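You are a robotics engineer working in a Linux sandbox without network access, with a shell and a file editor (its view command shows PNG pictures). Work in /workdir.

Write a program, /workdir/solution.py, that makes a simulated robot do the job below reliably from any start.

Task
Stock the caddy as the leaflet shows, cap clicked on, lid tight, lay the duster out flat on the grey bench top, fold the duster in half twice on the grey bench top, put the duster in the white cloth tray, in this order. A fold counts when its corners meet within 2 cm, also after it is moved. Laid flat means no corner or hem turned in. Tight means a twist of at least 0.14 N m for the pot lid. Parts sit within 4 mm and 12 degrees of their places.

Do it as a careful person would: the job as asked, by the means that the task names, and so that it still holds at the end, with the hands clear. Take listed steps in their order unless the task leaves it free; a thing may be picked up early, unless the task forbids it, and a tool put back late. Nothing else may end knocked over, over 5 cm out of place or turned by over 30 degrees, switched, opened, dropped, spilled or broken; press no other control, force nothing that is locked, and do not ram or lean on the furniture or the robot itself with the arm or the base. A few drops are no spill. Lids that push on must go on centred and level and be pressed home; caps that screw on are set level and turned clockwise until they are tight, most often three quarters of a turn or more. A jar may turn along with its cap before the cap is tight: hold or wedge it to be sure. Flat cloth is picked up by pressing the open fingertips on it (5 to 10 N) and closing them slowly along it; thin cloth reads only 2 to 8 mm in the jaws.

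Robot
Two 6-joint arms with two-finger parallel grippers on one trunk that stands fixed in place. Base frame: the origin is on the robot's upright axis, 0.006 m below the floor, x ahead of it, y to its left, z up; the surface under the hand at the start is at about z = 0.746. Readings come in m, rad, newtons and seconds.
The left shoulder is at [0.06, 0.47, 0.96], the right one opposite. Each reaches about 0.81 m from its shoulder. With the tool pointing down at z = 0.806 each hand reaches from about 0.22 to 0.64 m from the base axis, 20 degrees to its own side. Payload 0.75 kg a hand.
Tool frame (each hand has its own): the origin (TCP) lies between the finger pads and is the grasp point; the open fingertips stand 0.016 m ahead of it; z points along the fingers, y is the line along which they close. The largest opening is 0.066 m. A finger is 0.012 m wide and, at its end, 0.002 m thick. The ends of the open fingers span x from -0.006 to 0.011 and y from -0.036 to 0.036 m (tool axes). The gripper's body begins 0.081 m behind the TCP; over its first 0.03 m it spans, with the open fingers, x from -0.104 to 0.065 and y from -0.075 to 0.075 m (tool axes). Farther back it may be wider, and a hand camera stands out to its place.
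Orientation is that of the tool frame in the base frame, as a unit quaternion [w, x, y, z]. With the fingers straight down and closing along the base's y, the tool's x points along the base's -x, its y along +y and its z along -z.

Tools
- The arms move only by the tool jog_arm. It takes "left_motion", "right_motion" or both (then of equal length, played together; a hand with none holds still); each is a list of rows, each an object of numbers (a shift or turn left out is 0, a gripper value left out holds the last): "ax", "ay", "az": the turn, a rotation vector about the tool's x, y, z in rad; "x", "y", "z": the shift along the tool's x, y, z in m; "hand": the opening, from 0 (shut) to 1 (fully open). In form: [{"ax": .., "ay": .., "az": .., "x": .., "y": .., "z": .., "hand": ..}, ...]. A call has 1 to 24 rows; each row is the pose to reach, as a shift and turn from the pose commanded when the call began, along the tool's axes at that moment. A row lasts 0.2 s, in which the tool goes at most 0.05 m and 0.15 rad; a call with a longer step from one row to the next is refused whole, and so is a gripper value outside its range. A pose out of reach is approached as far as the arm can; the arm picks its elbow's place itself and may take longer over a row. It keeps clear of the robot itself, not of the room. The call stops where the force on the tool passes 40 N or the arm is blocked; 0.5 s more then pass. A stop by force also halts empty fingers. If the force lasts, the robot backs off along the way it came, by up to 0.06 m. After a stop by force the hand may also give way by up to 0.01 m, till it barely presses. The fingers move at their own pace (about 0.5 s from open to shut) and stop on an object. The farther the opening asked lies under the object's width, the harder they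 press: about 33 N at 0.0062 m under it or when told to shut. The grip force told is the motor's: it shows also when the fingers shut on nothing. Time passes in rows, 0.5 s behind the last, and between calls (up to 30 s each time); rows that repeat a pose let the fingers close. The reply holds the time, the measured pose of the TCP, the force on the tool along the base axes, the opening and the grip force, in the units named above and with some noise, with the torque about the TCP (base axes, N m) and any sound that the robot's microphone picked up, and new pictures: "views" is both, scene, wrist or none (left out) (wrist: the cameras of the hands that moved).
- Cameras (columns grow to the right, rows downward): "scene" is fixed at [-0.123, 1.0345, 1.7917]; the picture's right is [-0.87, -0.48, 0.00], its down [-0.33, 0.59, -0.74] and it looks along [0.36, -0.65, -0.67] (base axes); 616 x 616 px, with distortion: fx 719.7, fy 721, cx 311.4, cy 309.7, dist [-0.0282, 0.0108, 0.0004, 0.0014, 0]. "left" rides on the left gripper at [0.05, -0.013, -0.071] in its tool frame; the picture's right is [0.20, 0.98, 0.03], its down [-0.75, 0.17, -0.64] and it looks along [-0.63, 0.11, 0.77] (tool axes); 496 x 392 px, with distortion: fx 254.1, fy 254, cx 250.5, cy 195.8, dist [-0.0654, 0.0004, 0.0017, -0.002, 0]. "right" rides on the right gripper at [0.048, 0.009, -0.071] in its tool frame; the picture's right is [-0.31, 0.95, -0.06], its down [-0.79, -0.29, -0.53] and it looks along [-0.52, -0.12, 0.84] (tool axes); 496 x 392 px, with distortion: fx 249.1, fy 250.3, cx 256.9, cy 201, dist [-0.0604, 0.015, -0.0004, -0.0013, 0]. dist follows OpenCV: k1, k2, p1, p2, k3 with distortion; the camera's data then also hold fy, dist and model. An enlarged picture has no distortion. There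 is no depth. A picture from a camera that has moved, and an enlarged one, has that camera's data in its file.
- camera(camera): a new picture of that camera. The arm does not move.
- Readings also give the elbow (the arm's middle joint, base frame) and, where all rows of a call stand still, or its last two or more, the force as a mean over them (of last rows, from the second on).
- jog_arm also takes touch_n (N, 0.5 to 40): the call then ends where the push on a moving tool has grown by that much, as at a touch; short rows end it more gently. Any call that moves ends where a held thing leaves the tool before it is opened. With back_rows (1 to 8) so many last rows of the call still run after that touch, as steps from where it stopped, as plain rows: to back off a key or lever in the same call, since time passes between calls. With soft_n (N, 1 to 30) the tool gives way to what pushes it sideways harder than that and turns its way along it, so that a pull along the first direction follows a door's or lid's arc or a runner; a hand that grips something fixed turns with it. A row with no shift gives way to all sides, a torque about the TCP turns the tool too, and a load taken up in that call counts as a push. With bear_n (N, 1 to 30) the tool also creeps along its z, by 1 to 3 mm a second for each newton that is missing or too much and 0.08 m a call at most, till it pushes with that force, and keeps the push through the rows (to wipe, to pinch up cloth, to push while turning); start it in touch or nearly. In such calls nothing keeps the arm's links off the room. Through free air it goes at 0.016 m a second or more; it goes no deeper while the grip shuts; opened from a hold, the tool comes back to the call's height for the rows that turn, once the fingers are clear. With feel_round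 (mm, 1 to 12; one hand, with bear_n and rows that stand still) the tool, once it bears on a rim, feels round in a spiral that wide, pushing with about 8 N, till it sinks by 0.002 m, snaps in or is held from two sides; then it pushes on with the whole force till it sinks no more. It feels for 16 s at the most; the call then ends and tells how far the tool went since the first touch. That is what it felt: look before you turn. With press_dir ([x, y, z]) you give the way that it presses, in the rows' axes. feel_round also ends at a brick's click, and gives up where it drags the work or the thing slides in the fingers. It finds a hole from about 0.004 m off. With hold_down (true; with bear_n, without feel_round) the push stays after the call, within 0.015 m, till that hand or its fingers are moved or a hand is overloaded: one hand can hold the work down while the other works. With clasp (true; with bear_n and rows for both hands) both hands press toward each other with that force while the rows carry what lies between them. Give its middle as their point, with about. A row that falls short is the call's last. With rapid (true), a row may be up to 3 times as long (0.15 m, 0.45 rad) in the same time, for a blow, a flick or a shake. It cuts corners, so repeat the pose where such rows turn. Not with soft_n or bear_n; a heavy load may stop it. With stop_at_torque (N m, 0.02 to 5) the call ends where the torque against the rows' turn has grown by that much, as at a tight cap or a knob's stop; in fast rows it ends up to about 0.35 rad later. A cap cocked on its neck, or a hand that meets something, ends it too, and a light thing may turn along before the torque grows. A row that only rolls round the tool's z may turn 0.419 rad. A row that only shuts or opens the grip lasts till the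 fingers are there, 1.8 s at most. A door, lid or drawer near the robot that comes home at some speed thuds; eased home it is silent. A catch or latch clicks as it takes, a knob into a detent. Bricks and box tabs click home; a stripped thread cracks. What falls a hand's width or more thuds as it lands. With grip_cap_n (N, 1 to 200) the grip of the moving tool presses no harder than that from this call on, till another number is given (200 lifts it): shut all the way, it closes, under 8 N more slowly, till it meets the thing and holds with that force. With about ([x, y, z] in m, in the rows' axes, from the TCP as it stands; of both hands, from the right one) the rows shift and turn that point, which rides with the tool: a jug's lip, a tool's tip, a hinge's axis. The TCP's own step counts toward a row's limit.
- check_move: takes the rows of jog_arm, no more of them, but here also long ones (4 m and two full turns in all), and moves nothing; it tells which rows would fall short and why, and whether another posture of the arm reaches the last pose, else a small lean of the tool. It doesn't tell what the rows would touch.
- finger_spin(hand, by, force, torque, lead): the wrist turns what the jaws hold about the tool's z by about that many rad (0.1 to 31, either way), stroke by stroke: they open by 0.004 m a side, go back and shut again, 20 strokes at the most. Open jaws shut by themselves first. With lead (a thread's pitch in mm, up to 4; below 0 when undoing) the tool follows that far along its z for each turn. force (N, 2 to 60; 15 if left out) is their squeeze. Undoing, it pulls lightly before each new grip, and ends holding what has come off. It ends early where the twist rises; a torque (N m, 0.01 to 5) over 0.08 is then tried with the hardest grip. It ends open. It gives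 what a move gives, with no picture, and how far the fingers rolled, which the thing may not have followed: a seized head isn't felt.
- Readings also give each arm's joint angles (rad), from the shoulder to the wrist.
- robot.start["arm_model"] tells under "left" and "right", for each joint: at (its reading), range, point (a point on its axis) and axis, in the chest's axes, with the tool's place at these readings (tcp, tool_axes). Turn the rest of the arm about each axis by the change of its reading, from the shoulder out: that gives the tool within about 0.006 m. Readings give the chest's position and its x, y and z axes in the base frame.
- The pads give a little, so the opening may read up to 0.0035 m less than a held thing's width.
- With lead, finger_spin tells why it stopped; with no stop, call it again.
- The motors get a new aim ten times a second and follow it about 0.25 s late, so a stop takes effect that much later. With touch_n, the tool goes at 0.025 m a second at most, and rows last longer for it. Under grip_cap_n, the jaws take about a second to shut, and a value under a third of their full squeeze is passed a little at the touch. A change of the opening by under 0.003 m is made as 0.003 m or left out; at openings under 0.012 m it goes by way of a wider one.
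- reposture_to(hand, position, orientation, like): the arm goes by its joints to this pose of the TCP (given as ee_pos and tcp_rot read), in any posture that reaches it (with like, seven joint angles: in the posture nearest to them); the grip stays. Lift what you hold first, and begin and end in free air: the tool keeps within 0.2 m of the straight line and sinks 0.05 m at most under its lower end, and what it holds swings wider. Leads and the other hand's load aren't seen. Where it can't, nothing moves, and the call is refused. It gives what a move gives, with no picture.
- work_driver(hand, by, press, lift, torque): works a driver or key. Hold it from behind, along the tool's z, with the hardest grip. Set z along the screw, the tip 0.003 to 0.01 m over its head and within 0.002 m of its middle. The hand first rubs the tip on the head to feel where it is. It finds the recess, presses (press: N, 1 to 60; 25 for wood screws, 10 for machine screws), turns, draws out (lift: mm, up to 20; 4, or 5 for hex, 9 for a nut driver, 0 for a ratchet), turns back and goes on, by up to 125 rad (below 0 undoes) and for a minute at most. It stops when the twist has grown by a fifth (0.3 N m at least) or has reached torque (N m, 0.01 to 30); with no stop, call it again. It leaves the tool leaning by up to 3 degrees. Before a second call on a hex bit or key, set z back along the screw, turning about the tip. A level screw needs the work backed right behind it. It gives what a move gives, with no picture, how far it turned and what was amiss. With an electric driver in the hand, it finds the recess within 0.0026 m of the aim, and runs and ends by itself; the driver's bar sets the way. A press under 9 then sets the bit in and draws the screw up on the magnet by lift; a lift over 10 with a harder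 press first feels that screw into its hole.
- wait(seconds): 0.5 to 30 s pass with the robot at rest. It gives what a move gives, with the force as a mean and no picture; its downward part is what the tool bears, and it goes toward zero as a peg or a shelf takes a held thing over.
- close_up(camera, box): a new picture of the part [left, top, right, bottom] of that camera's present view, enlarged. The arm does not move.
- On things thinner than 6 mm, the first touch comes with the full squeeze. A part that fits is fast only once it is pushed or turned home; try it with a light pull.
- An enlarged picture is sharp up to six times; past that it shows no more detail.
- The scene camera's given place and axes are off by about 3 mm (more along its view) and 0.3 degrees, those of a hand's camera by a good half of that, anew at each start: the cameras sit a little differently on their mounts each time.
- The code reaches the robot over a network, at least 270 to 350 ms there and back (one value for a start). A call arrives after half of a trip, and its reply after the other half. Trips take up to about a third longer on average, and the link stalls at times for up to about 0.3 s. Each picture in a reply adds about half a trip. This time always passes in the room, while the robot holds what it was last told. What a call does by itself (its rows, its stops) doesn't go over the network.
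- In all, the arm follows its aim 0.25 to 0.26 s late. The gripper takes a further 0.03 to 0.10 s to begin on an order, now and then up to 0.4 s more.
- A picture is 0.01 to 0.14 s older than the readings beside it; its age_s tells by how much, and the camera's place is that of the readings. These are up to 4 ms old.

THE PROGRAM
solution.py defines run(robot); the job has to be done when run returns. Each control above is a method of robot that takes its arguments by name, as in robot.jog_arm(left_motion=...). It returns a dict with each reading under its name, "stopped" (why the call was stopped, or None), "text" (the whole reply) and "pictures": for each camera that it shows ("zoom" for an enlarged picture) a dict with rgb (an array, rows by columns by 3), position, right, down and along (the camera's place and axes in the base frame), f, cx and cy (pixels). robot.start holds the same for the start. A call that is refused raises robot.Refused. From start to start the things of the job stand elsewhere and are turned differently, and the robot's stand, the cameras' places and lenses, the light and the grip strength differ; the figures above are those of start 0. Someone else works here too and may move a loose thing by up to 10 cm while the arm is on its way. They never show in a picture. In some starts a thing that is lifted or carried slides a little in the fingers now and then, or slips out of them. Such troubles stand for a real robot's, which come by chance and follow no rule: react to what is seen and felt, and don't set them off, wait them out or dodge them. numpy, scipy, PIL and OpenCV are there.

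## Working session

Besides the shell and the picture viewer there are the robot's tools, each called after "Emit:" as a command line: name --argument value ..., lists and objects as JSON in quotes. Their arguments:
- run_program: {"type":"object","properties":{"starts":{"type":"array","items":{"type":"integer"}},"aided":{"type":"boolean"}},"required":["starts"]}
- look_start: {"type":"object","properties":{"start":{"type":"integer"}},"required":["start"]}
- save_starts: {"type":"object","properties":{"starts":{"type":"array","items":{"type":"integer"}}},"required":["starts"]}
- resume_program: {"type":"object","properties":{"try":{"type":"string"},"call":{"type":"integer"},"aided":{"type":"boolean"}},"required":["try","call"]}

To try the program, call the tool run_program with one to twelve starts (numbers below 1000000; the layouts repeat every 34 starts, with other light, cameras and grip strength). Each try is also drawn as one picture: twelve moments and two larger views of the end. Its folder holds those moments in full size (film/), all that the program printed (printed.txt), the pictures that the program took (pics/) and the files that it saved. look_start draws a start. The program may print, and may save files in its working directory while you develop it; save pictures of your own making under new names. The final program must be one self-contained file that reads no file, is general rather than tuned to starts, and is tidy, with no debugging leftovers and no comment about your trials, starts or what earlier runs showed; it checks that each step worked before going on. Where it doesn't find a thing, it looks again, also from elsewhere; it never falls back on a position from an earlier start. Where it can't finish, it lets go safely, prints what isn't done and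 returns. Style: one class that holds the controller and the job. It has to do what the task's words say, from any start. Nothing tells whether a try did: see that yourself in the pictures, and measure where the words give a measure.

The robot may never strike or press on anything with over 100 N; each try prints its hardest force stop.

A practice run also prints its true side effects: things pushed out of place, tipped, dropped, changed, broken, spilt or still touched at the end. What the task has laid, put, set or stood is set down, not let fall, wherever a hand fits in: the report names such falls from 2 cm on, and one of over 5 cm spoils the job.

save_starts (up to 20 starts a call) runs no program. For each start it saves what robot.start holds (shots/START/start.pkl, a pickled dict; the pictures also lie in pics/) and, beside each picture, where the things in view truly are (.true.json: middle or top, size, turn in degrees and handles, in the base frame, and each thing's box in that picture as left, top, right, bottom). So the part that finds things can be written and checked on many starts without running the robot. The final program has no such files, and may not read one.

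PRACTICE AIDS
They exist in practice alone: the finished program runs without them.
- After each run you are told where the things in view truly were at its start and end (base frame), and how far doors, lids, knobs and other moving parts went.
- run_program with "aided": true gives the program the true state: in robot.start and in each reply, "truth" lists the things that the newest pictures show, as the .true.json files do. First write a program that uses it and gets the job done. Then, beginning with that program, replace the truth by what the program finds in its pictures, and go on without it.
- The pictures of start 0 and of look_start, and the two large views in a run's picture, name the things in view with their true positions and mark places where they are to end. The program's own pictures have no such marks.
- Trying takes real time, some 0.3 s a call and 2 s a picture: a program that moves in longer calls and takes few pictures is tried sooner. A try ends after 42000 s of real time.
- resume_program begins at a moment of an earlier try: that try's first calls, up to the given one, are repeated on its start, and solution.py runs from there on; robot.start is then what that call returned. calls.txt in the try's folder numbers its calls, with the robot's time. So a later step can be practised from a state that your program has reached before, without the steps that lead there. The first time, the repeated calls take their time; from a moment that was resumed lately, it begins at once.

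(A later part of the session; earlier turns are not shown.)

View /workdir/tmp/o.png

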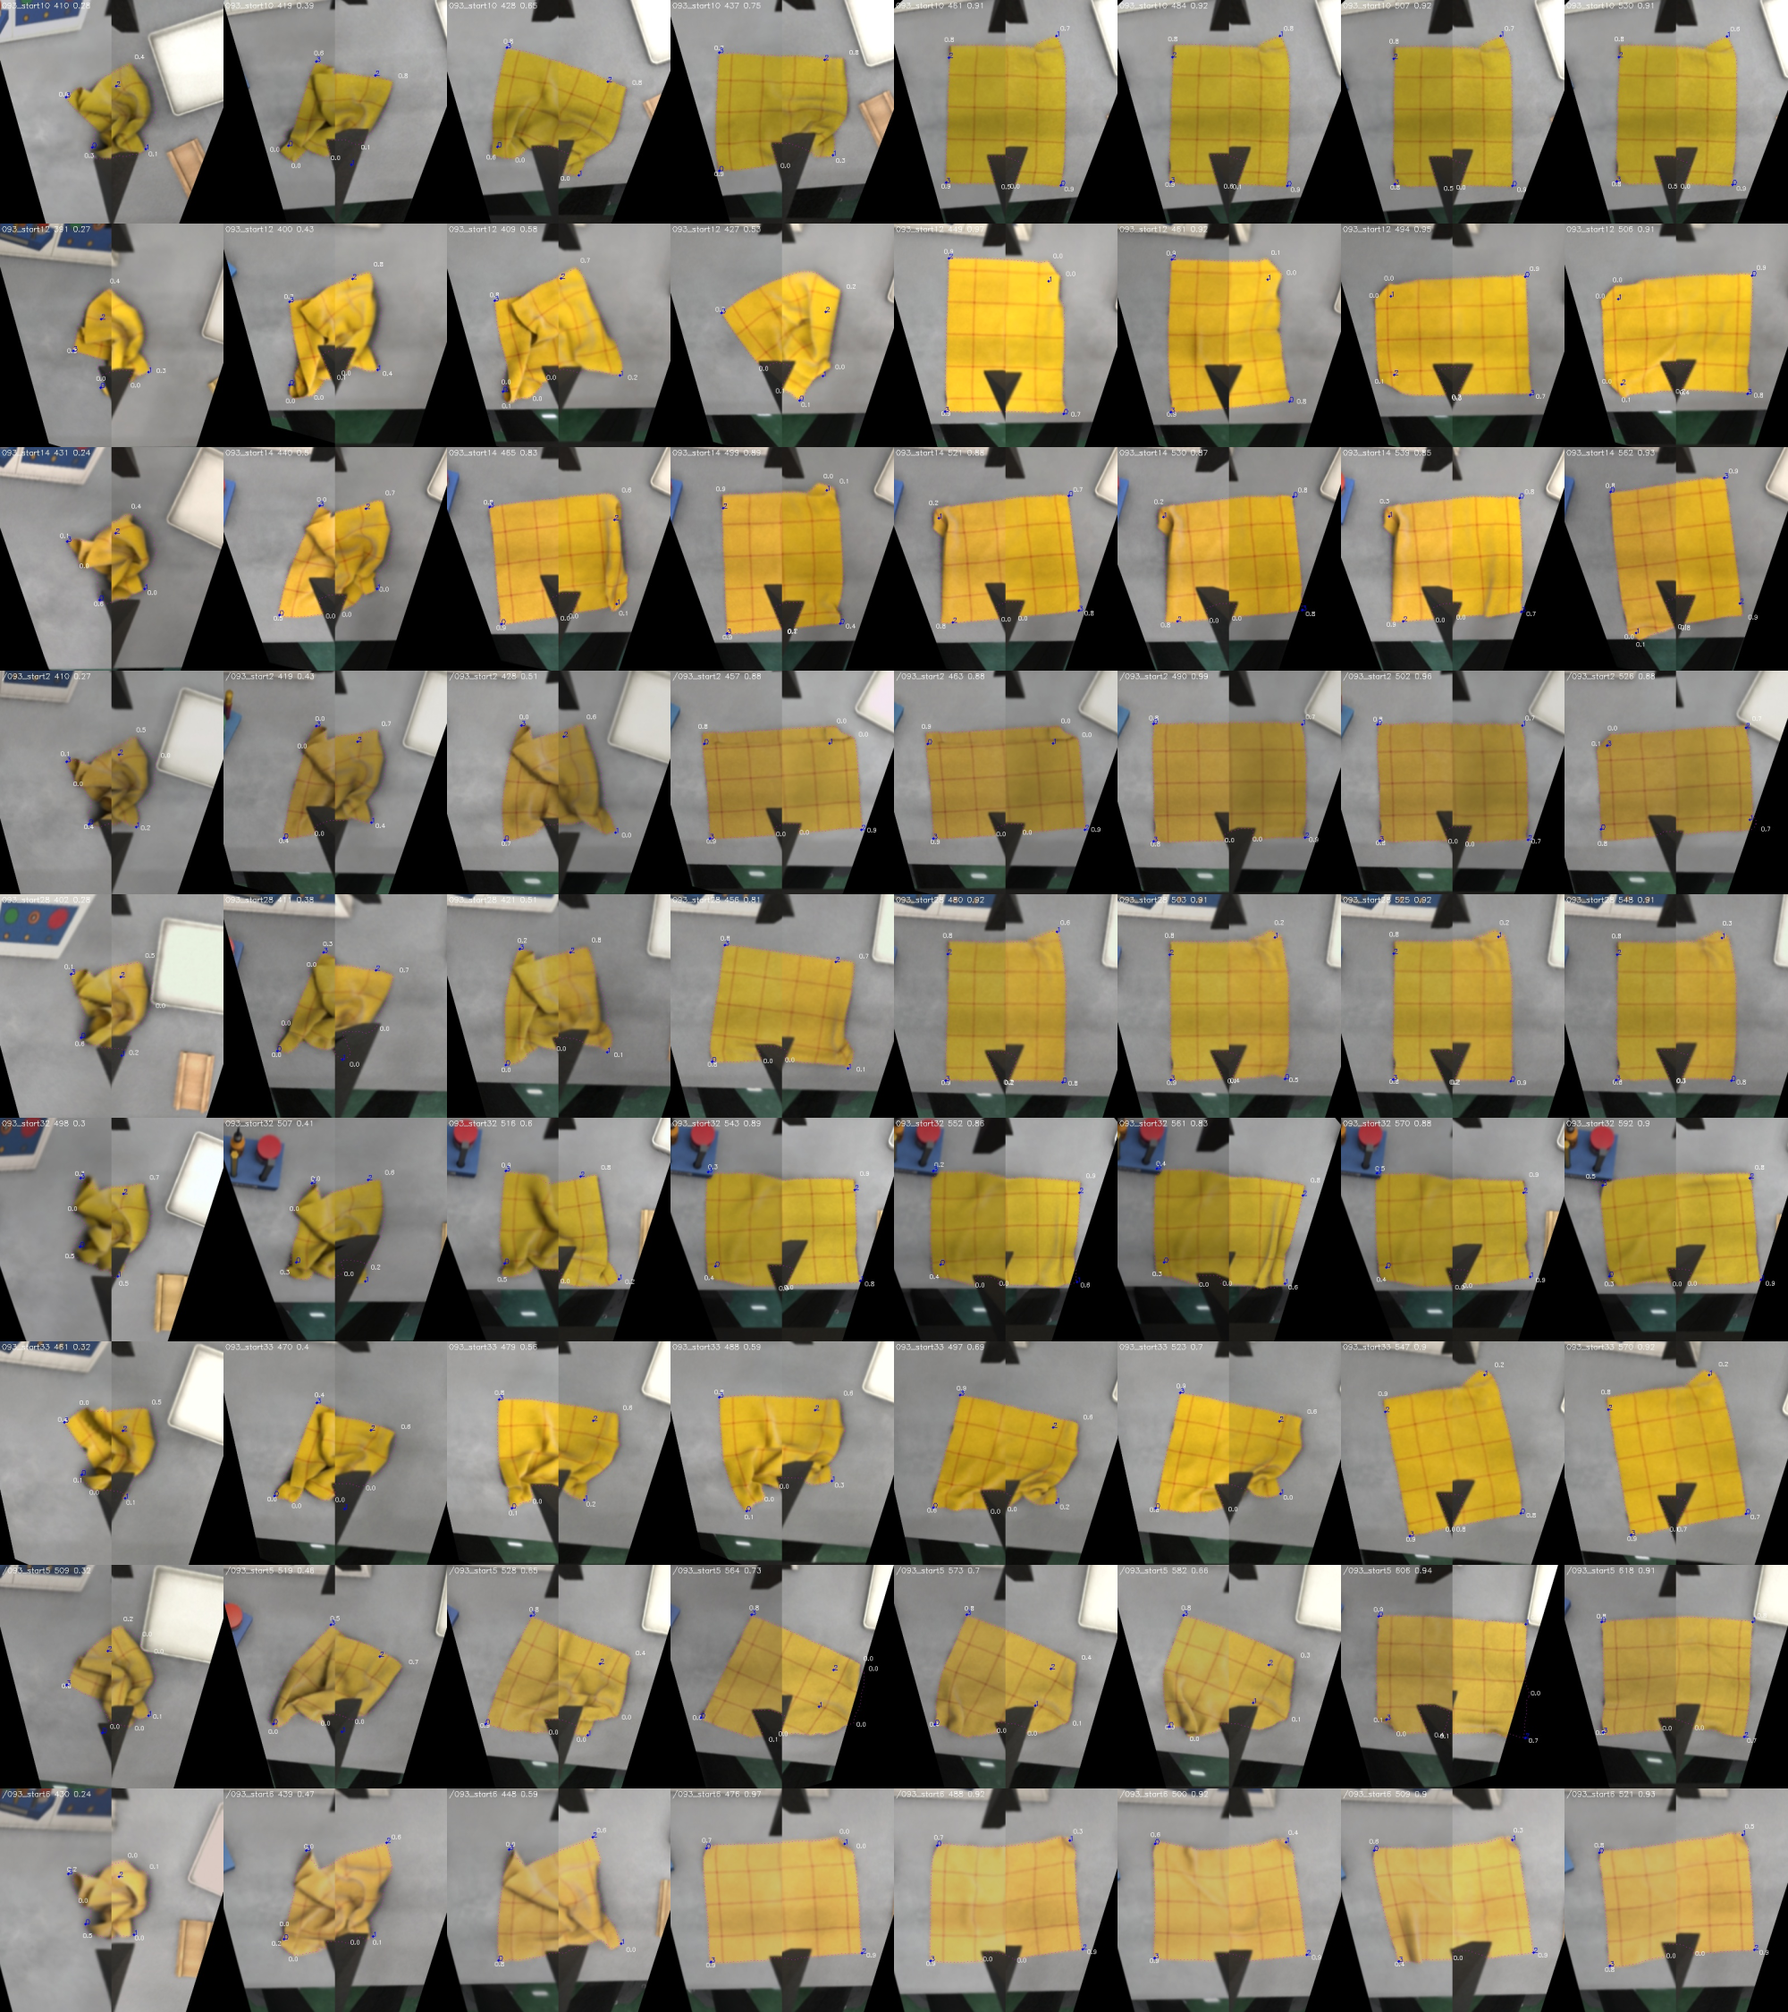

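```bash
cd /workdir && grep -E "SNAP|cloth area|hem |grips|span" runs/093_start10/notes.txt | sed -e 's/  */ /g' | awk -F'[][ ]' '$2>=437 && $2<=500' | cut -c1-220; cat tmp/show.py
```

```text
[437 817.1] cloth area 0.731 sides [284. 214. 312. 281.] dent 31 | (0.75, 35) [[269, 88, 1], [305, -178, 1], [527, -158, 1], [544, 87, 1]] 
[437 817.1] hem 0.3978 [ 0.53 -0.2 ] 0.8073 [0.54 0.09] 0.7028
[437 817.1] hem 2.4303 [0.54 0.09] 0.7028 [0.27 0.09] 0.8724
[437 817.1] hem 2.2398 [0.27 0.09] 0.8724 [ 0.3 -0.18] 0.3124
[437 817.1] grips -1 [0.54 0.09] [0.27 0.09] [3, 4] True
[445 829.8] SNAP pinched [[302, 55, 1], [303, -180, 1], [530, -158, 1], [511, 70, 1]] [0.0028, 0.0026] [3, 4]
[448 838.5] span 0.195 0.1932 [-1.8 1.6 -3.4] [7.7 4.6 2. ]
[449 839.9] span 0.21 0.2072 [ 8.4 -6.5 3.6] [6.3 4. 0.6]
[450 841.4] span 0.225 0.2185 [-7.1 4. -4.4] [6.6 4.1 2.3]
[451 843.0] span 0.24 0.2251 [ 7.3 -7. 3.2] [6.4 5. 1.7]
[452 843.0] SNAP hanging [[467, -122, 344], [483, -148, 40], [458, 111, 25], [467, 91, 346]] [0.0028, 0.0024] [356, 359]
[456 857.1] SNAP down [[298, -133, 1], [615, -129, 3], [571, 121, 1], [288, 107, 1]] [0.0028, 0.0024] [5, 7]
[461 867.4] cloth area 0.878 sides [329. 272. 319. 277.] dent 23 | (0.91, 22) [[259, -131, 1], [608, -121, 3], [557, 130, 1], [265, 136, 2]] 
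[461 867.4] hem 1.5809 [ 0.6 -0.12] 0.6565 [0.58 0.13] 0.7959
[461 867.4] hem 2.5073 [0.58 0.13] 0.7959 [0.27 0.14] 0.9413
[461 867.4] hem 3.3956 [0.27 0.14] 0.9413 [ 0.26 -0.13] 0.8613
[461 867.4] hem 2.5835 [ 0.26 -0.13] 0.8613 [ 0.6 -0.12] 0.6565
[461 867.4] grips -1 [0.27 0.14] [ 0.26 -0.13] [16, 16] True
[469 880.4] SNAP pinched [[300, -98, 1], [606, -121, 3], [557, 130, 1], [295, 104, 1]] [0.0028, 0.0022] [3, 4]
[471 886.9] span 0.195 0.1922 [ 6.4 -3.7 0.5] [9. 5.4 3.4]
[472 888.3] span 0.21 0.2078 [ 6.5 -3.9 1.2] [7.9 5.1 2.7]
[473 889.8] span 0.225 0.2171 [ 6.2 -3. 0.5] [7.4 4.5 2.6]
[474 891.2] span 0.24 0.2212 [ 6.2 -6.1 1.4] [7.9 6.3 2.1]
[475 891.2] SNAP hanging [[476, -114, 353], [489, -141, 37], [454, 121, 31], [465, 97, 347]] [0.0028, 0.0022] [359, 356]
[479 905.2] SNAP down [[301, -117, 4], [614, -126, 3], [565, 123, 1], [298, 114, 1]] [0.0026, 0.0022] [6, 6]
[484 913.1] cloth area 0.881 sides [331. 272. 318. 279.] dent 23 | (0.92, 22) [[258, -137, 1], [608, -120, 3], [559, 131, 1], [267, 135, 2]] 
[484 913.1] hem 1.7045 [ 0.61 -0.12] 0.7587 [0.59 0.13] 0.7983
[484 913.1] hem 2.5394 [0.59 0.13] 0.7983 [0.27 0.14] 0.8673
[484 913.1] hem 3.059 [0.27 0.14] 0.8673 [ 0.26 -0.13] 0.9303
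[484 913.1] hem 3.0138 [ 0.26 -0.13] 0.9303 [ 0.61 -0.12] 0.7587
[484 913.1] grips -1 [0.27 0.14] [ 0.26 -0.13] [16, 16] True
[492 926.5] SNAP pinched [[293, -102, 1], [606, -119, 3], [558, 133, 1], [299, 102, 1]] [0.0022, 0.0028] [2, 2]
[494 932.9] span 0.195 0.1963 [ 9.7 -4.8 3.5] [7.1 4. 1.5]
[495 934.3] span 0.21 0.2092 [ 8.3 -5.5 2.4] [6.8 3.6 1.3]
[496 935.7] span 0.225 0.222 [ 7.4 -5.1 2.7] [7.3 4.2 0.4]
[497 937.1] span 0.24 0.2254 [ 8.2 -7.5 3. ] [5.4 6.2 1.5]
[498 937.1] SNAP hanging [[475, -112, 344], [476, -143, 38], [459, 123, 27], [473, 105, 347]] [0.0022, 0.0026] [355, 357]
"""show.py COLS W item... ; item = RUN:N (view of call N), RUN:fN (fit pictures of call N), or a file"""
from dev.util import *
cols,w=int(sys.argv[1]),int(sys.argv[2]);ims=[];C={}
for a in sys.argv[3:]:
    if ':' not in a: L=[cv2.imread(a)]
    else:
        run,ns=a.split(':');L=[]
        for n in ns.split(','):
            if n[0]=='f': L+=[cv2.imread(f) for f in sorted(glob.glob(f'runs/{run}/fit_{int(n[1:]):03d}_*'))]
            else:
                V=C.setdefault(run,None) or views(run);C[run]=V;k=max(k for k in V if k<=int(n));L.append(bgr(load(V[k])['image']))
    for im in L:
        s=w/max(im.shape[:2]);im=cv2.resize(im,None,fx=s,fy=s,interpolation=cv2.INTER_AREA);cv2.putText(im,a[-22:],(3,12),0,.4,(255,255,255));ims.append(im)
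H=max(i.shape[0] for i in ims);ims=[np.pad(i,((0,H-i.shape[0]),(0,w-i.shape[1]),(0,0))) for i in ims]
while len(ims)%cols: ims.append(ims[0]*0)
cv2.imwrite('tmp/o.png',np.vstack([np.hstack(ims[i:i+cols]) for i in range(0,len(ims),cols)]))
```

```bash
cd /workdir && grep -h "SNAP hanging" runs/093_start{28,33,14,12,32}/notes.txt | cut -c1-120 | awk 'NR<400' | head -50; python tmp/show.py 3 616 093_start10:452,475,479 093_start28:448,471,494
```

```text
[448 872.8]    SNAP hanging [[471, 119, 363], [455, -138, 356], [470, -177, 137], [480, 99, 110]] [0.002, 0.0035] [358, 
[471 920.1]    SNAP hanging [[460, -132, 344], [450, -155, 55], [462, 98, 27], [461, 80, 343]] [0.0023, 0.0023] [357, 36
[494 969.7]    SNAP hanging [[461, -130, 344], [455, -138, 32], [471, 124, 30], [468, 88, 344]] [0.0023, 0.0023] [357, 3
[516 1016.3]    SNAP hanging [[471, -127, 351], [468, -135, 48], [474, 113, 29], [467, 86, 345]] [0.0023, 0.002] [355, 3
[539 1063.7]    SNAP hanging [[471, -128, 343], [455, -131, 47], [467, 118, 29], [467, 91, 343]] [0.0023, 0.0023] [356, 
[562 1110.7]    SNAP hanging [[457, -138, 345], [452, -124, 46], [472, 123, 31], [467, 89, 347]] [0.0027, 0.0023] [357, 
[585 1158.0]    SNAP hanging [[466, -127, 340], [459, -139, 50], [465, 109, 28], [467, 90, 347]] [0.0027, 0.002] [355, 3
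[608 1205.5]    SNAP hanging [[463, -129, 340], [453, -130, 47], [462, 115, 27], [468, 89, 347]] [0.0023, 0.0023] [357, 
[631 1252.4]    SNAP hanging [[462, -130, 342], [451, -135, 53], [461, 111, 29], [468, 91, 349]] [0.0023, 0.0023] [356, 
[654 1299.9]    SNAP hanging [[472, -129, 355], [457, -139, 53], [463, 108, 30], [468, 85, 350]] [0.0027, 0.0023] [357, 
[677 1347.1]    SNAP hanging [[467, -130, 340], [457, -131, 48], [464, 116, 28], [469, 89, 350]] [0.0023, 0.0023] [357, 
[700 1394.3]    SNAP hanging [[470, -128, 339], [456, -138, 52], [464, 107, 26], [468, 90, 347]] [0.0023, 0.0023] [354, 
[723 1441.3]    SNAP hanging [[461, -129, 340], [453, -131, 47], [463, 118, 29], [467, 89, 350]] [0.0027, 0.0023] [356, 
[538 1061.8]    SNAP hanging [[501, -180, 345], [518, -182, 35], [442, 58, 35], [461, 27, 359]] [0.0026, 0.0026] [364, 3
[561 1112.3]    SNAP hanging [[499, -179, 346], [509, -211, 47], [446, 37, 28], [457, 29, 343]] [0.0026, 0.002] [355, 35
[584 1159.7]    SNAP hanging [[499, -178, 339], [502, -181, 37], [452, 71, 31], [465, 37, 345]] [0.0023, 0.002] [355, 35
[606 1205.5]    SNAP hanging [[499, -176, 347], [503, -196, 47], [453, 52, 31], [467, 31, 351]] [0.0023, 0.0017] [355, 3
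[629 1252.5]    SNAP hanging [[499, -181, 342], [499, -183, 37], [444, 64, 29], [461, 38, 349]] [0.0026, 0.0026] [356, 3
[651 1298.3]    SNAP hanging [[505, -171, 341], [502, -197, 47], [449, 48, 30], [465, 35, 349]] [0.0026, 0.002] [356, 35
[770 1543.4]    SNAP hanging [[490, -159, 310], [475, -241, 147], [463, -27, 66], [454, 60, 353]] [0.0026, 0.0023] [355,
[456 849.0]    SNAP hanging [[468, 109, 339], [499, -131, 346], [476, -133, 118], [474, 145, 115]] [0.0017, 0.0027] [357
[490 917.4]    SNAP hanging [[492, -101, 352], [489, -145, 65], [465, 101, 32], [463, 85, 348]] [0.002, 0.002] [361, 361
[513 968.0]    SNAP hanging [[504, -165, 109], [495, 123, 120], [479, 107, 370], [497, -144, 338]] [0.002, 0.002] [355, 
[553 1049.0]    SNAP hanging [[466, 129, 75], [468, 69, 368], [507, -137, 340], [511, -130, 61]] [0.0027, 0.0031] [366, 
[577 1100.7]    SNAP hanging [[343, 89, 355], [357, 69, 32], [375, -184, 35], [377, -143, 345]] [0.0017, 0.002] [362, 36
[635 1218.1]    SNAP hanging [[501, 147, 115], [541, -176, 132], [507, -162, 340], [472, 134, 346]] [0.0014, 0.0017] [36
[669 1287.8]    SNAP hanging [[489, 155, 116], [508, -169, 129], [499, -147, 352], [466, 135, 346]] [0.002, 0.0031] [357
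[742 1432.8]    SNAP hanging [[489, -125, 335], [499, -124, 40], [490, 129, 37], [465, 97, 350]] [0.0027, 0.0017] [357, 
[790 1533.1]    SNAP hanging [[507, -195, 119], [473, 131, 131], [464, 118, 358], [502, -164, 345]] [0.0024, 0.0024] [36
[440 820.8]    SNAP hanging [[473, -79, 357], [464, -89, 51], [480, 162, 37], [462, 134, 347]] [0.0024, 0.0022] [356, 35
[486 910.5]    SNAP hanging [[477, -128, 110], [443, 185, 140], [471, 160, 343], [465, -116, 347]] [0.0019, 0.0029] [363
[531 999.8]    SNAP hanging [[469, -90, 359], [447, -67, 38], [456, 173, 29], [467, 135, 349]] [0.0022, 0.0019] [357, 35
[566 1071.7]    SNAP hanging [[475, -146, 120], [467, 172, 133], [481, 159, 348], [465, -121, 350]] [0.0019, 0.0022] [35
[611 1159.9]    SNAP hanging [[469, -79, 345], [449, -73, 55], [456, 158, 37], [465, 133, 352]] [0.0021, 0.0013] [358, 3
[666 1268.5]    SNAP hanging [[489, -146, 102], [477, 162, 132], [473, 134, 348], [457, -91, 312]] [0.0019, 0.0019] [358
[701 1339.5]    SNAP hanging [[492, -137, 96], [455, 159, 133], [474, 139, 351], [480, -101, 305]] [0.0021, 0.0021] [356
[722 1382.7]    SNAP hanging [[481, -133, 98], [449, 140, 137], [474, 124, 352], [468, -38, 274]] [0.0019, 0.003] [355, 
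[750 1438.2]    SNAP hanging [[450, 186, 67], [474, 109, 355], [471, -82, 356], [449, -59, 52]] [0.0018, 0.0022] [357, 3
[535 1027.0]    SNAP hanging [[484, 48, 334], [470, -250, 344], [445, -230, 120], [485, 85, 146]] [0.0016, 0.0021] [355,
[584 1120.1]    SNAP hanging [[475, 53, 338], [474, -238, 350], [469, -247, 112], [474, 102, 148]] [0.0027, 0.0021] [354
[647 1239.5]    SNAP hanging [[471, 59, 309], [477, -250, 348], [470, -246, 111], [494, 95, 158]] [0.0016, 0.002] [355, 
[704 1348.1]    SNAP hanging [[462, 11, 61], [457, 1, 348], [463, -170, 360], [500, -186, 44]] [0.0031, 0.0013] [358, 36
[819 1577.1]    SNAP hanging [[475, -266, 113], [488, 53, 84], [443, 44, 328], [474, -216, 353]] [0.0018, 0.0025] [352, 
[863 1662.5]    SNAP hanging [[468, -265, 112], [465, 60, 103], [443, 41, 370], [470, -230, 349]] [0.0026, 0.0025] [354,
```

View /workdir/tmp/o.png

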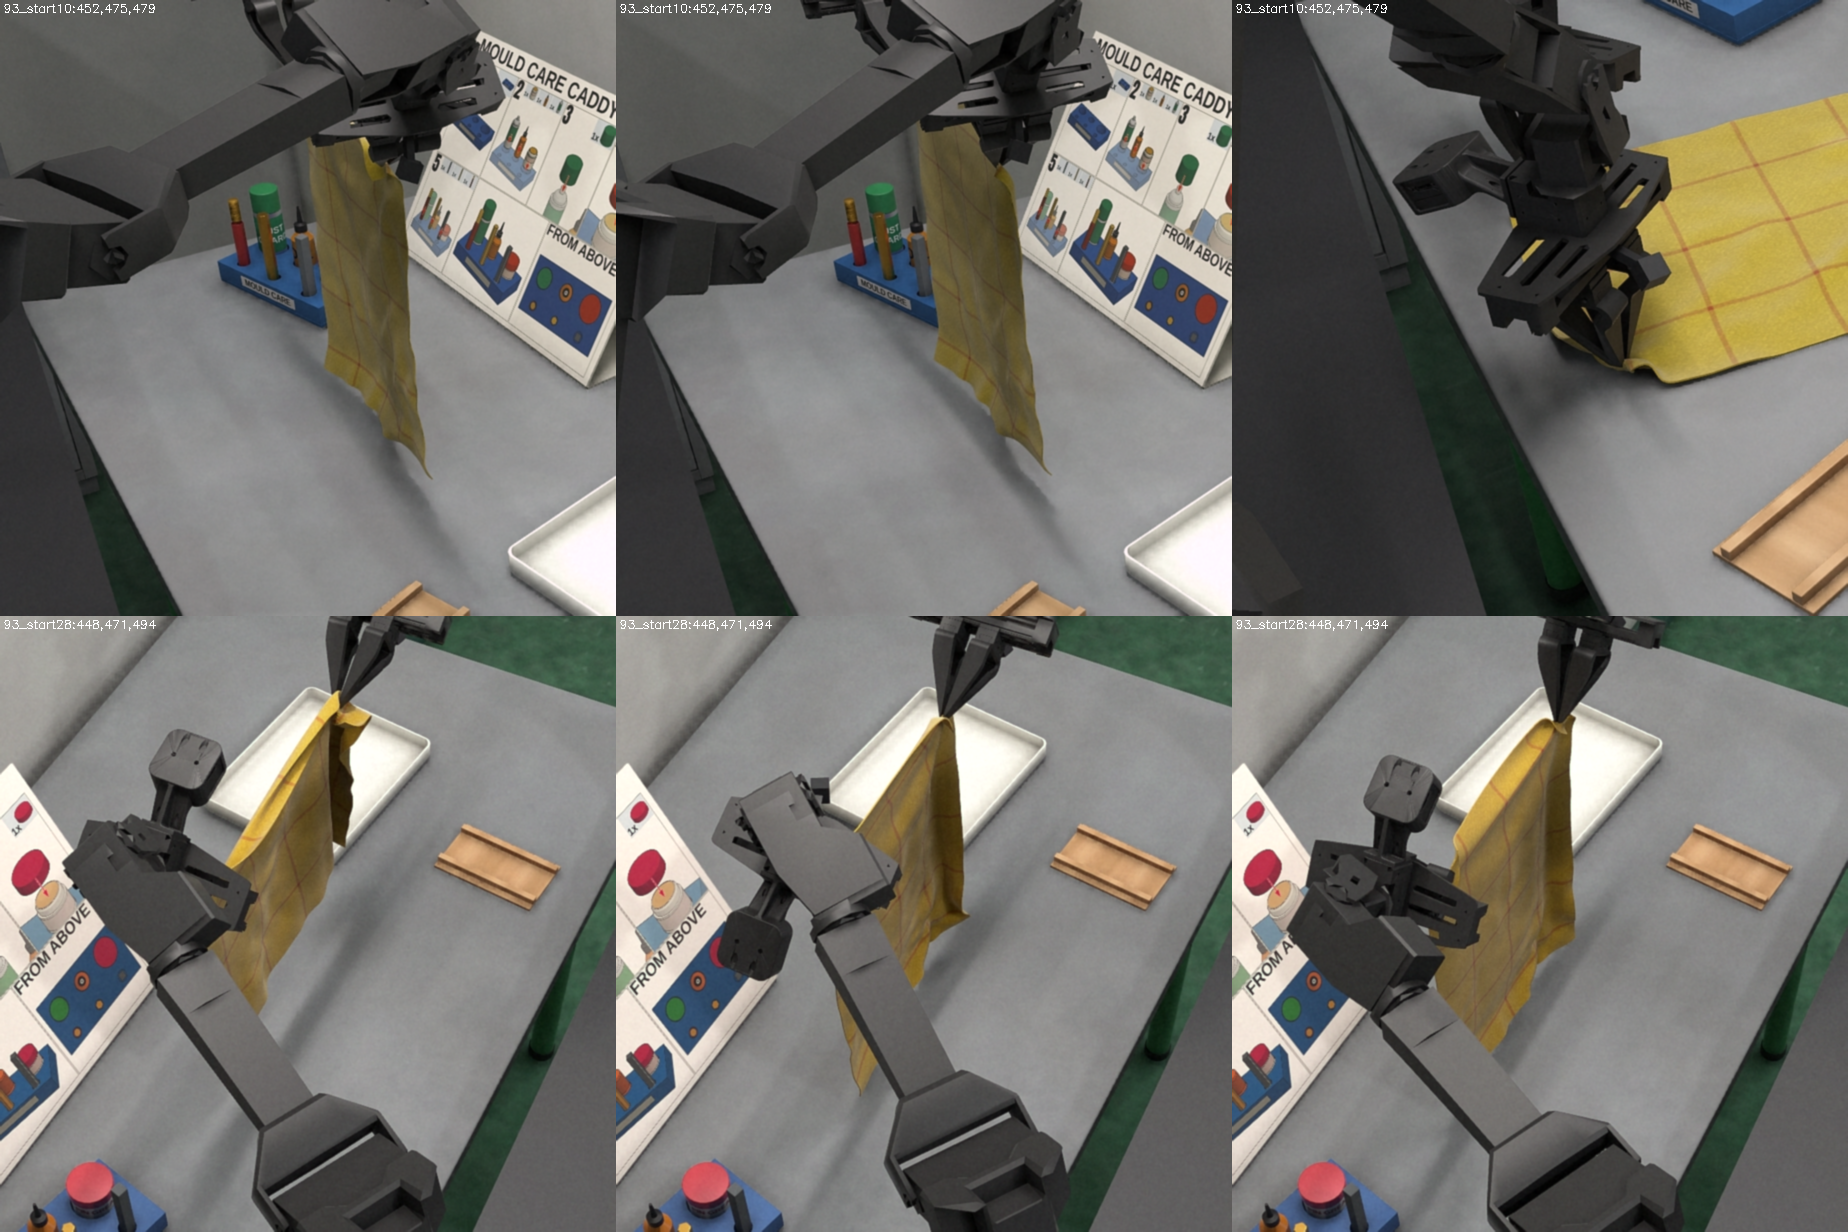

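```bash
cd /workdir && cat > tmp/seq.py <<'E'
"""seq.py RUNGLOB: actions and true states"""
import sys,glob,re,numpy as np
for g in sys.argv[1:]:
  for r in sorted(glob.glob('runs/'+g)):
    out=[];act=''
    for l in open(r+'/notes.txt'):
        if ' LAY ' in l: act+=('S' if '0.354' in l else 'L')+('f' if 'True' in l else '')
        elif ' grips ' in l and l.strip().endswith('True'):
            v=[float(x) for x in re.findall(r'-?\d+\.\d*',l.split('grips')[1])[:4]];d=np.subtract(v[2:],v[:2]);act+='n' if d[1]<-abs(d[0]) else 'f' if d[1]>abs(d[0]) else 'l' if d[0]<0 else 'r'
        elif 'SMOOTH' in l: act+='sm'
        elif 'PULL' in l: act+='p'
        elif 'SWIVEL' in l: act+='sw'
        elif 'BRUSH' in l: act+='br'
        elif 'FAILED fold' in l: act+='X'
        elif ' cloth area' in l and '[[' in l:
            o=float(re.search(r'\| \(([\d.]+)',l)[1]);c=np.array(eval(re.search(r'\[\[.*\]\]',l)[0]),float)
            s=np.linalg.norm(np.roll(c,-1,0)-c,axis=1);d=np.linalg.norm(c[:2]-c[2:],axis=1);n=[354,272]*2
            e=min((s-n).min(),(d-446.4).min())
            out.append(f"{act}>{l[1:].split()[0]}:{o*100:.0f}/{-e:.0f}"+('*' if e>-10 and o>.96 else ''));act=''
    print(r[5:],' '.join(out))
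E
python tmp/seq.py '093*'
```

```text
093_start10 >410:28/293 p>419:39/212 p>428:65/153 p>437:75/108 lS>461:91/62 nS>484:92/62 nS>507:92/61 nS>530:91/64 nS>552:92/62 nS>575:91/63 nS>597:92/62 nS>619:92/62 rX>637:51/259 pX>646:51/259 rXX>658:51/259 nS>680:91/60 nX>697:45/343 fSf>721:83/143 sm>733:78/124 rL>759:96/31 sm>771:95/27 nLf>800:98/51
093_start12 >391:27/286 p>400:43/198 p>409:58/191 nX>427:53/275 lS>449:97/57 sm>461:92/65 lL>494:95/89 sm>506:91/74 rS>540:96/59 sm>552:90/71 lL>574:96/68 sm>586:90/75 rS>620:96/61 sm>632:90/66 lX>651:42/224 lS>675:93/128 sm>687:90/130 nS>710:89/167 nS>731:82/234 lS>759:97/98
093_start13 >401:26/297 p>410:49/237 p>419:60/226 nL>446:95/51 sm>458:95/48 rS>482:98/32 sm>494:95/31 sm>506:94/35 rL>530:100/20 sm>542:96/27 nLf>567:96/62 sm>579:92/34 sm>591:94/45 rS>613:100/17 sm>625:97/18 r>660:52/258 sw>670:52/258 >713:27/416 >719:27/416 >728:27/416 >737:27/416 >750:26/421
093_start14 >431:24/286 p>440:50/246 nS>465:83/87 lS>499:89/62 lL>521:88/59 p>530:87/62 p>539:85/78 lS>562:93/59 fSf>587:99/72 sm>599:94/36 sm>611:94/37 p>620:93/45 rL>643:98/20 sm>655:99/23 nLf>679:97/77 sm>691:94/33 sm>703:92/53 sm>715:92/31 sm>727:95/37 lS>751:99/25 sm>763:97/24 sm>775:91/40 lL>798:99/24
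093_start2 >410:27/269 p>419:43/250 p>428:51/251 nLf>457:88/89 X>463:88/89 nL>490:99/8* sm>502:96/18 nLf>526:88/74 sm>538:83/75 sm>550:84/69 sm>562:85/66 nL>585:94/55 sm>597:92/40 p>606:86/72 p>615:78/134 lS>647:99/30 sm>659:90/37 p>668:86/91 p>677:83/130 fX>695:48/281 nS>716:96/81 sm>728:90/81 p>737:83/113 p>747:78/145 lL>775:82/155 p>784:79/158 p>793:75/166 p>802:81/161 p>811:82/161 nS>832:57/307
093_start26 
093_start28 >402:28/278 p>411:38/225 p>421:51/236 nL>456:81/92 lS>480:92/59 nS>503:91/61 nS>525:92/61 nS>548:91/62 nS>571:92/62 nS>594:92/60 nS>617:92/61 nS>640:92/60 nS>663:91/62 nS>686:91/63 nS>709:92/62 nS>732:92/62
093_start30 >413:32/274 p>422:73/153 lS>445:98/10 sm>457:95/17 sm>469:94/22 sm>481:96/14 p>490:95/19 p>499:93/41 rL>522:98/38 sm>534:97/35 fLf>558:98/49 sm>570:97/60 sm>582:94/28 rS>606:98/18 sm>618:97/24 sm>630:92/36 rL>653:99/15 sm>665:99/18 nLf>698:91/116 sm>710:88/111 sm>722:91/88 sm>734:94/97 sm>746:92/66 p>755:90/77 nL>779:94/77 sm>791:95/79 sm>803:92/79 lS>825:98/53
093_start32 >498:30/287 p>507:41/222 p>516:60/180 nL>543:89/77 p>552:86/82 p>561:83/88 p>570:88/83 nL>592:90/59 p>601:89/59 p>610:86/59 p>619:93/59 sm>631:87/64 nL>655:93/92 sm>667:92/61 p>676:89/60 p>685:84/86 rS>713:92/59 sm>725:89/62 p>734:89/91 p>743:86/136 p>752:89/60 p>761:84/74 p>770:93/57 sm>782:94/50 sm>794:91/60 rS>828:88/42 p>837:86/43 p>846:81/78 nL>871:92/56
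093_start33 >461:32/306 p>470:40/213 p>479:56/184 p>488:59/161 p>497:69/124 nX>523:70/115 lS>547:90/57 nS>570:92/56 nS>593:91/58 nS>615:92/59 nS>638:92/60 nS>660:91/62 nX>680:30/306 p>689:30/308 p>698:30/286 p>707:30/286 p>716:31/286 p>725:31/290 p>734:31/287 p>743:31/291 p>752:33/288 nL>778:91/88 p>787:86/108 p>796:86/119 p>805:84/156 p>814:95/78 sm>826:91/95 p>835:84/149
093_start5 >509:32/256 p>519:46/217 p>528:65/158 nL>564:73/180 p>573:70/180 p>582:66/184 fSf>606:94/53 sm>618:91/25 sm>630:95/13 p>639:89/56 sm>651:94/24 p>660:90/61 lS>687:98/6* sm>699:98/8* rL>727:99/7* sm>739:97/11 nLf>763:97/43 sm>775:96/46 p>784:93/59 sm>796:90/42 lX>816:52/209 pXX>829:52/209 p>838:51/220 p>847:49/232 nL>874:54/204 p>883:53/204 nL>905:53/187
093_start6 >430:24/311 p>439:47/193 p>448:59/155 nLf>476:97/32 sm>488:92/45 sm>500:92/48 p>509:90/58 sm>521:93/19 sm>533:96/19 lS>561:98/16 sm>573:97/22 p>582:92/51 rL>614:98/46 sm>626:97/48 nLf>651:88/90 sm>663:92/49 sm>675:92/44 rS>698:97/28 sm>710:98/22 p>719:97/29 p>728:96/31 p>737:97/29 rL>764:90/52 lS>787:98/26 sm>799:96/25 sm>811:92/26 p>820:91/25 p>829:90/34 fSf>852:93/84
```

```bash
cd /workdir && for a in 13:446 13:482 13:530 13:567 13:579 13:613 13:625 13:660 13:670 13:713 13:750 30:445 30:522 30:558 30:582 30:606 30:653 30:665 14:587 14:643 14:751 14:798 6:476 6:533 6:561 6:614 6:698 6:787 2:490 2:585 2:647 5:687 5:727 10:759; do echo -n "$a "; grep "^\[${a#*:} .*cloth area" runs/093_start${a%:*}/notes.txt | sed 's/.*|//' ; done; grep -E "track|peek|SNAP (left|right)|aim" runs/093_start13/notes.txt | awk -F'[][ ]' '$2>=625' | sed -e 's/  */ /g' | cut -c1-200
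```

```text
13:446  (0.95, 16) [[287, 257, 1], [261, -45, 6], [513, -93, 3], [547, 263, 1]] 
13:482  (0.98, 13) [[600, 231, 3], [274, 224, 1], [236, -29, 1], [593, -41, 1]] 
13:530  (1.0, 9) [[525, -91, 1], [543, 246, 1], [292, 288, 2], [250, -64, 1]] 
13:567  (0.96, 22) [[258, -8, 9], [341, 325, 14], [580, 283, 5], [499, -25, 22]] 
13:579  (0.92, 21) [[271, -9, 10], [350, 322, 14], [596, 252, 3], [521, -59, 21]] 
13:613  (1.0, 16) [[257, 243, 1], [594, 186, 16], [570, -69, 3], [221, -26, 6]] 
13:625  (0.97, 16) [[259, 238, 1], [595, 181, 16], [564, -71, 3], [218, -24, 3]] 
13:660  (0.52, 16) [[337, 275, 1], [323, -65, 1], [298, -65, 4], [327, 285, 1]] ('GAP', [14, 25, 340, 351, 342, 350])
13:670  (0.52, 14) [[591, 163, 1], [252, 138, 1], [250, 173, 5], [600, 174, 1]] ('GAP', [14, 35, 339, 350, 341, 349])
13:713  (0.27, 41) [[562, 137, 1], [584, 115, 19], [577, 163, 1], [570, 149, 1]] ('GAP', [14, 51, 35, 15, 30, 40])
13:750  (0.26, 33) [[462, -212, 5], [480, -216, 26], [437, -212, 5], [454, -226, 5]] ('GAP', [16, 48, 27, 22, 25, 34])
30:445  (0.98, 9) [[261, -150, 1], [601, -210, 3], [644, 59, 1], [294, 111, 1]] 
30:522  (0.98, 12) [[367, 121, 1], [308, -212, 4], [582, -235, 1], [601, 120, 1]] 
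30:558  (0.98, 14) [[570, 156, 14], [568, -191, 4], [298, -187, 4], [336, 132, 8]] 
30:582  (0.94, 26) [[548, 162, 15], [557, -184, 4], [286, -164, 5], [304, 161, 26]] 
30:606  (0.98, 27) [[637, -174, 13], [288, -175, 1], [297, 86, 3], [632, 80, 27]] 
30:653  (0.99, 26) [[303, -204, 1], [326, 148, 3], [590, 130, 2], [566, -210, 26]] 
30:665  (0.99, 26) [[299, -201, 1], [325, 148, 3], [588, 129, 2], [562, -208, 26]] 
14:587  (0.99, 16) [[263, 45, 15], [591, 80, 12], [632, -175, 7], [316, -174, 16]] 
14:643  (0.98, 12) [[550, 175, 12], [580, -160, 12], [326, -201, 6], [283, 146, 1]] 
14:751  (0.99, 14) [[292, -182, 1], [625, -133, 1], [618, 124, 14], [267, 89, 6]] 
14:798  (0.99, 8) [[587, -170, 1], [529, 163, 1], [273, 148, 1], [319, -203, 3]] 
6:476  (0.97, 28) [[575, 147, 20], [585, -175, 28], [331, -215, 1], [309, 137, 3]] 
6:533  (0.96, 23) [[570, 160, 14], [596, -174, 23], [331, -206, 1], [301, 141, 3]] 
6:561  (0.98, 25) [[291, 74, 1], [628, 68, 25], [639, -198, 1], [281, -191, 3]] 
6:614  (0.98, 28) [[555, 148, 1], [562, -185, 28], [308, -216, 1], [303, 119, 1]] 
6:698  (0.97, 15) [[629, 58, 12], [291, 83, 2], [269, -187, 13], [603, -195, 15]] 
6:787  (0.98, 18) [[628, 84, 5], [282, 81, 4], [279, -191, 4], [620, -169, 11]] 
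2:490  (0.99, 14) [[546, 106, 1], [545, -242, 2], [281, -248, 4], [272, 105, 2]] 
2:585  (0.94, 26) [[276, 104, 1], [238, -237, 3], [509, -239, 9], [492, 99, 26]] 
2:647  (0.99, 15) [[237, -173, 1], [581, -217, 3], [594, 53, 6], [247, 69, 12]] 
5:687  (0.98, 9) [[291, 111, 2], [646, 101, 1], [644, -166, 1], [293, -163, 2]] 
5:727  (0.99, 10) [[588, 141, 2], [548, -211, 1], [284, -183, 1], [317, 166, 3]] 
10:759  (0.96, 23) [[286, -189, 2], [309, 160, 6], [578, 153, 13], [545, -182, 23]] 
[627 1204.7] aim left [0.02 0.33] 1.0
[628 1204.7] aim right [ 1.03 -0.05] 1.0
[645 1237.1] cloth track [2.02, 1.76] [350.08 290.2 ] [314.73 -65.03] 0.357 [[352, 288, 1], [331, -50, 1], [496, -40, 94], [522, 226, 85]]
[649 1241.6] cloth track [2.07, 1.8] [350.93 290.72] [323.88 -66.54] 0.3583 [[352, 288, 1], [339, -50, 1], [387, -36, 76], [418, 248, 71]]
[653 1245.0] cloth track [1.97, 1.81] [350.77 289.58] [323.04 -65.41] 0.3561 [[352, 288, 1], [339, -50, 1], [360, -32, 55], [385, 251, 50]]
[662 1266.2] aim left [ 0.83 -0.91] 1.0
[663 1266.2] aim right [0.45 1.93] 1.0
[672 1288.5] aim left [ 1.58 -2.14] 1.0
[673 1288.5] aim right [0.32 2.6 ] 0.9987
[681 1307.8] SNAP left [[587, 164, 1], [267, 143, 0], [259, 170, 1], [596, 175, 1]] 0.0269 5 [-2.2 7.9 8.6] 0.0067
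[684 1312.7] SNAP left [[587, 164, 1], [254, 138, 1], [254, 176, 2], [596, 175, 1]] 0.0269 125 [-1.3 4.7 6. ]
[686 1316.3] SNAP left [[587, 164, 1], [252, 136, 1], [245, 167, 16], [596, 175, 1]] 0.0269 112 [ 3.5 -1. -3.1]
[688 1319.1] SNAP left [[587, 164, 1], [250, 139, 1], [249, 167, 31], [596, 175, 1]] 0.0022 126 [ 1. -1.3 8.1]
[693 1333.2] SNAP right [[573, 140, 1], [249, 140, 1], [250, 166, 32], [582, 149, 1]] 0.0 90 [1.1 1. 3.4] 0.0
[696 1340.2] SNAP right [[572, 135, 1], [249, 140, 1], [250, 166, 33], [582, 144, 1]] 0.0025 81 [-0.4 1.8 5.6] 0.006
[700 1345.4] cloth track [2.05, 1.55] [578.38 146.99] [579.45 4. ] 0.143 [[568, 136, 1], [404, 141, 161], [434, 183, 185], [577, 145, 1]]
[702 1351.5] SNAP right [[562, 137, 1], [568, 102, 44], [565, 152, 49], [570, 147, 1]] 0.0025 88 [-2.6 -2. 3.6]
[706 1357.9] SNAP left [[562, 137, 1], [577, 105, 39], [565, 154, 48], [570, 148, 1]] 0.0022 167 [-3.5 1.9 3.3]
[721 1389.5] aim right [6.99 0.78] 1.0
[730 1407.6] aim right [ 3.97 -1.26] 1.0
[739 1424.8] aim right [3.64 1.73] 1.0
```

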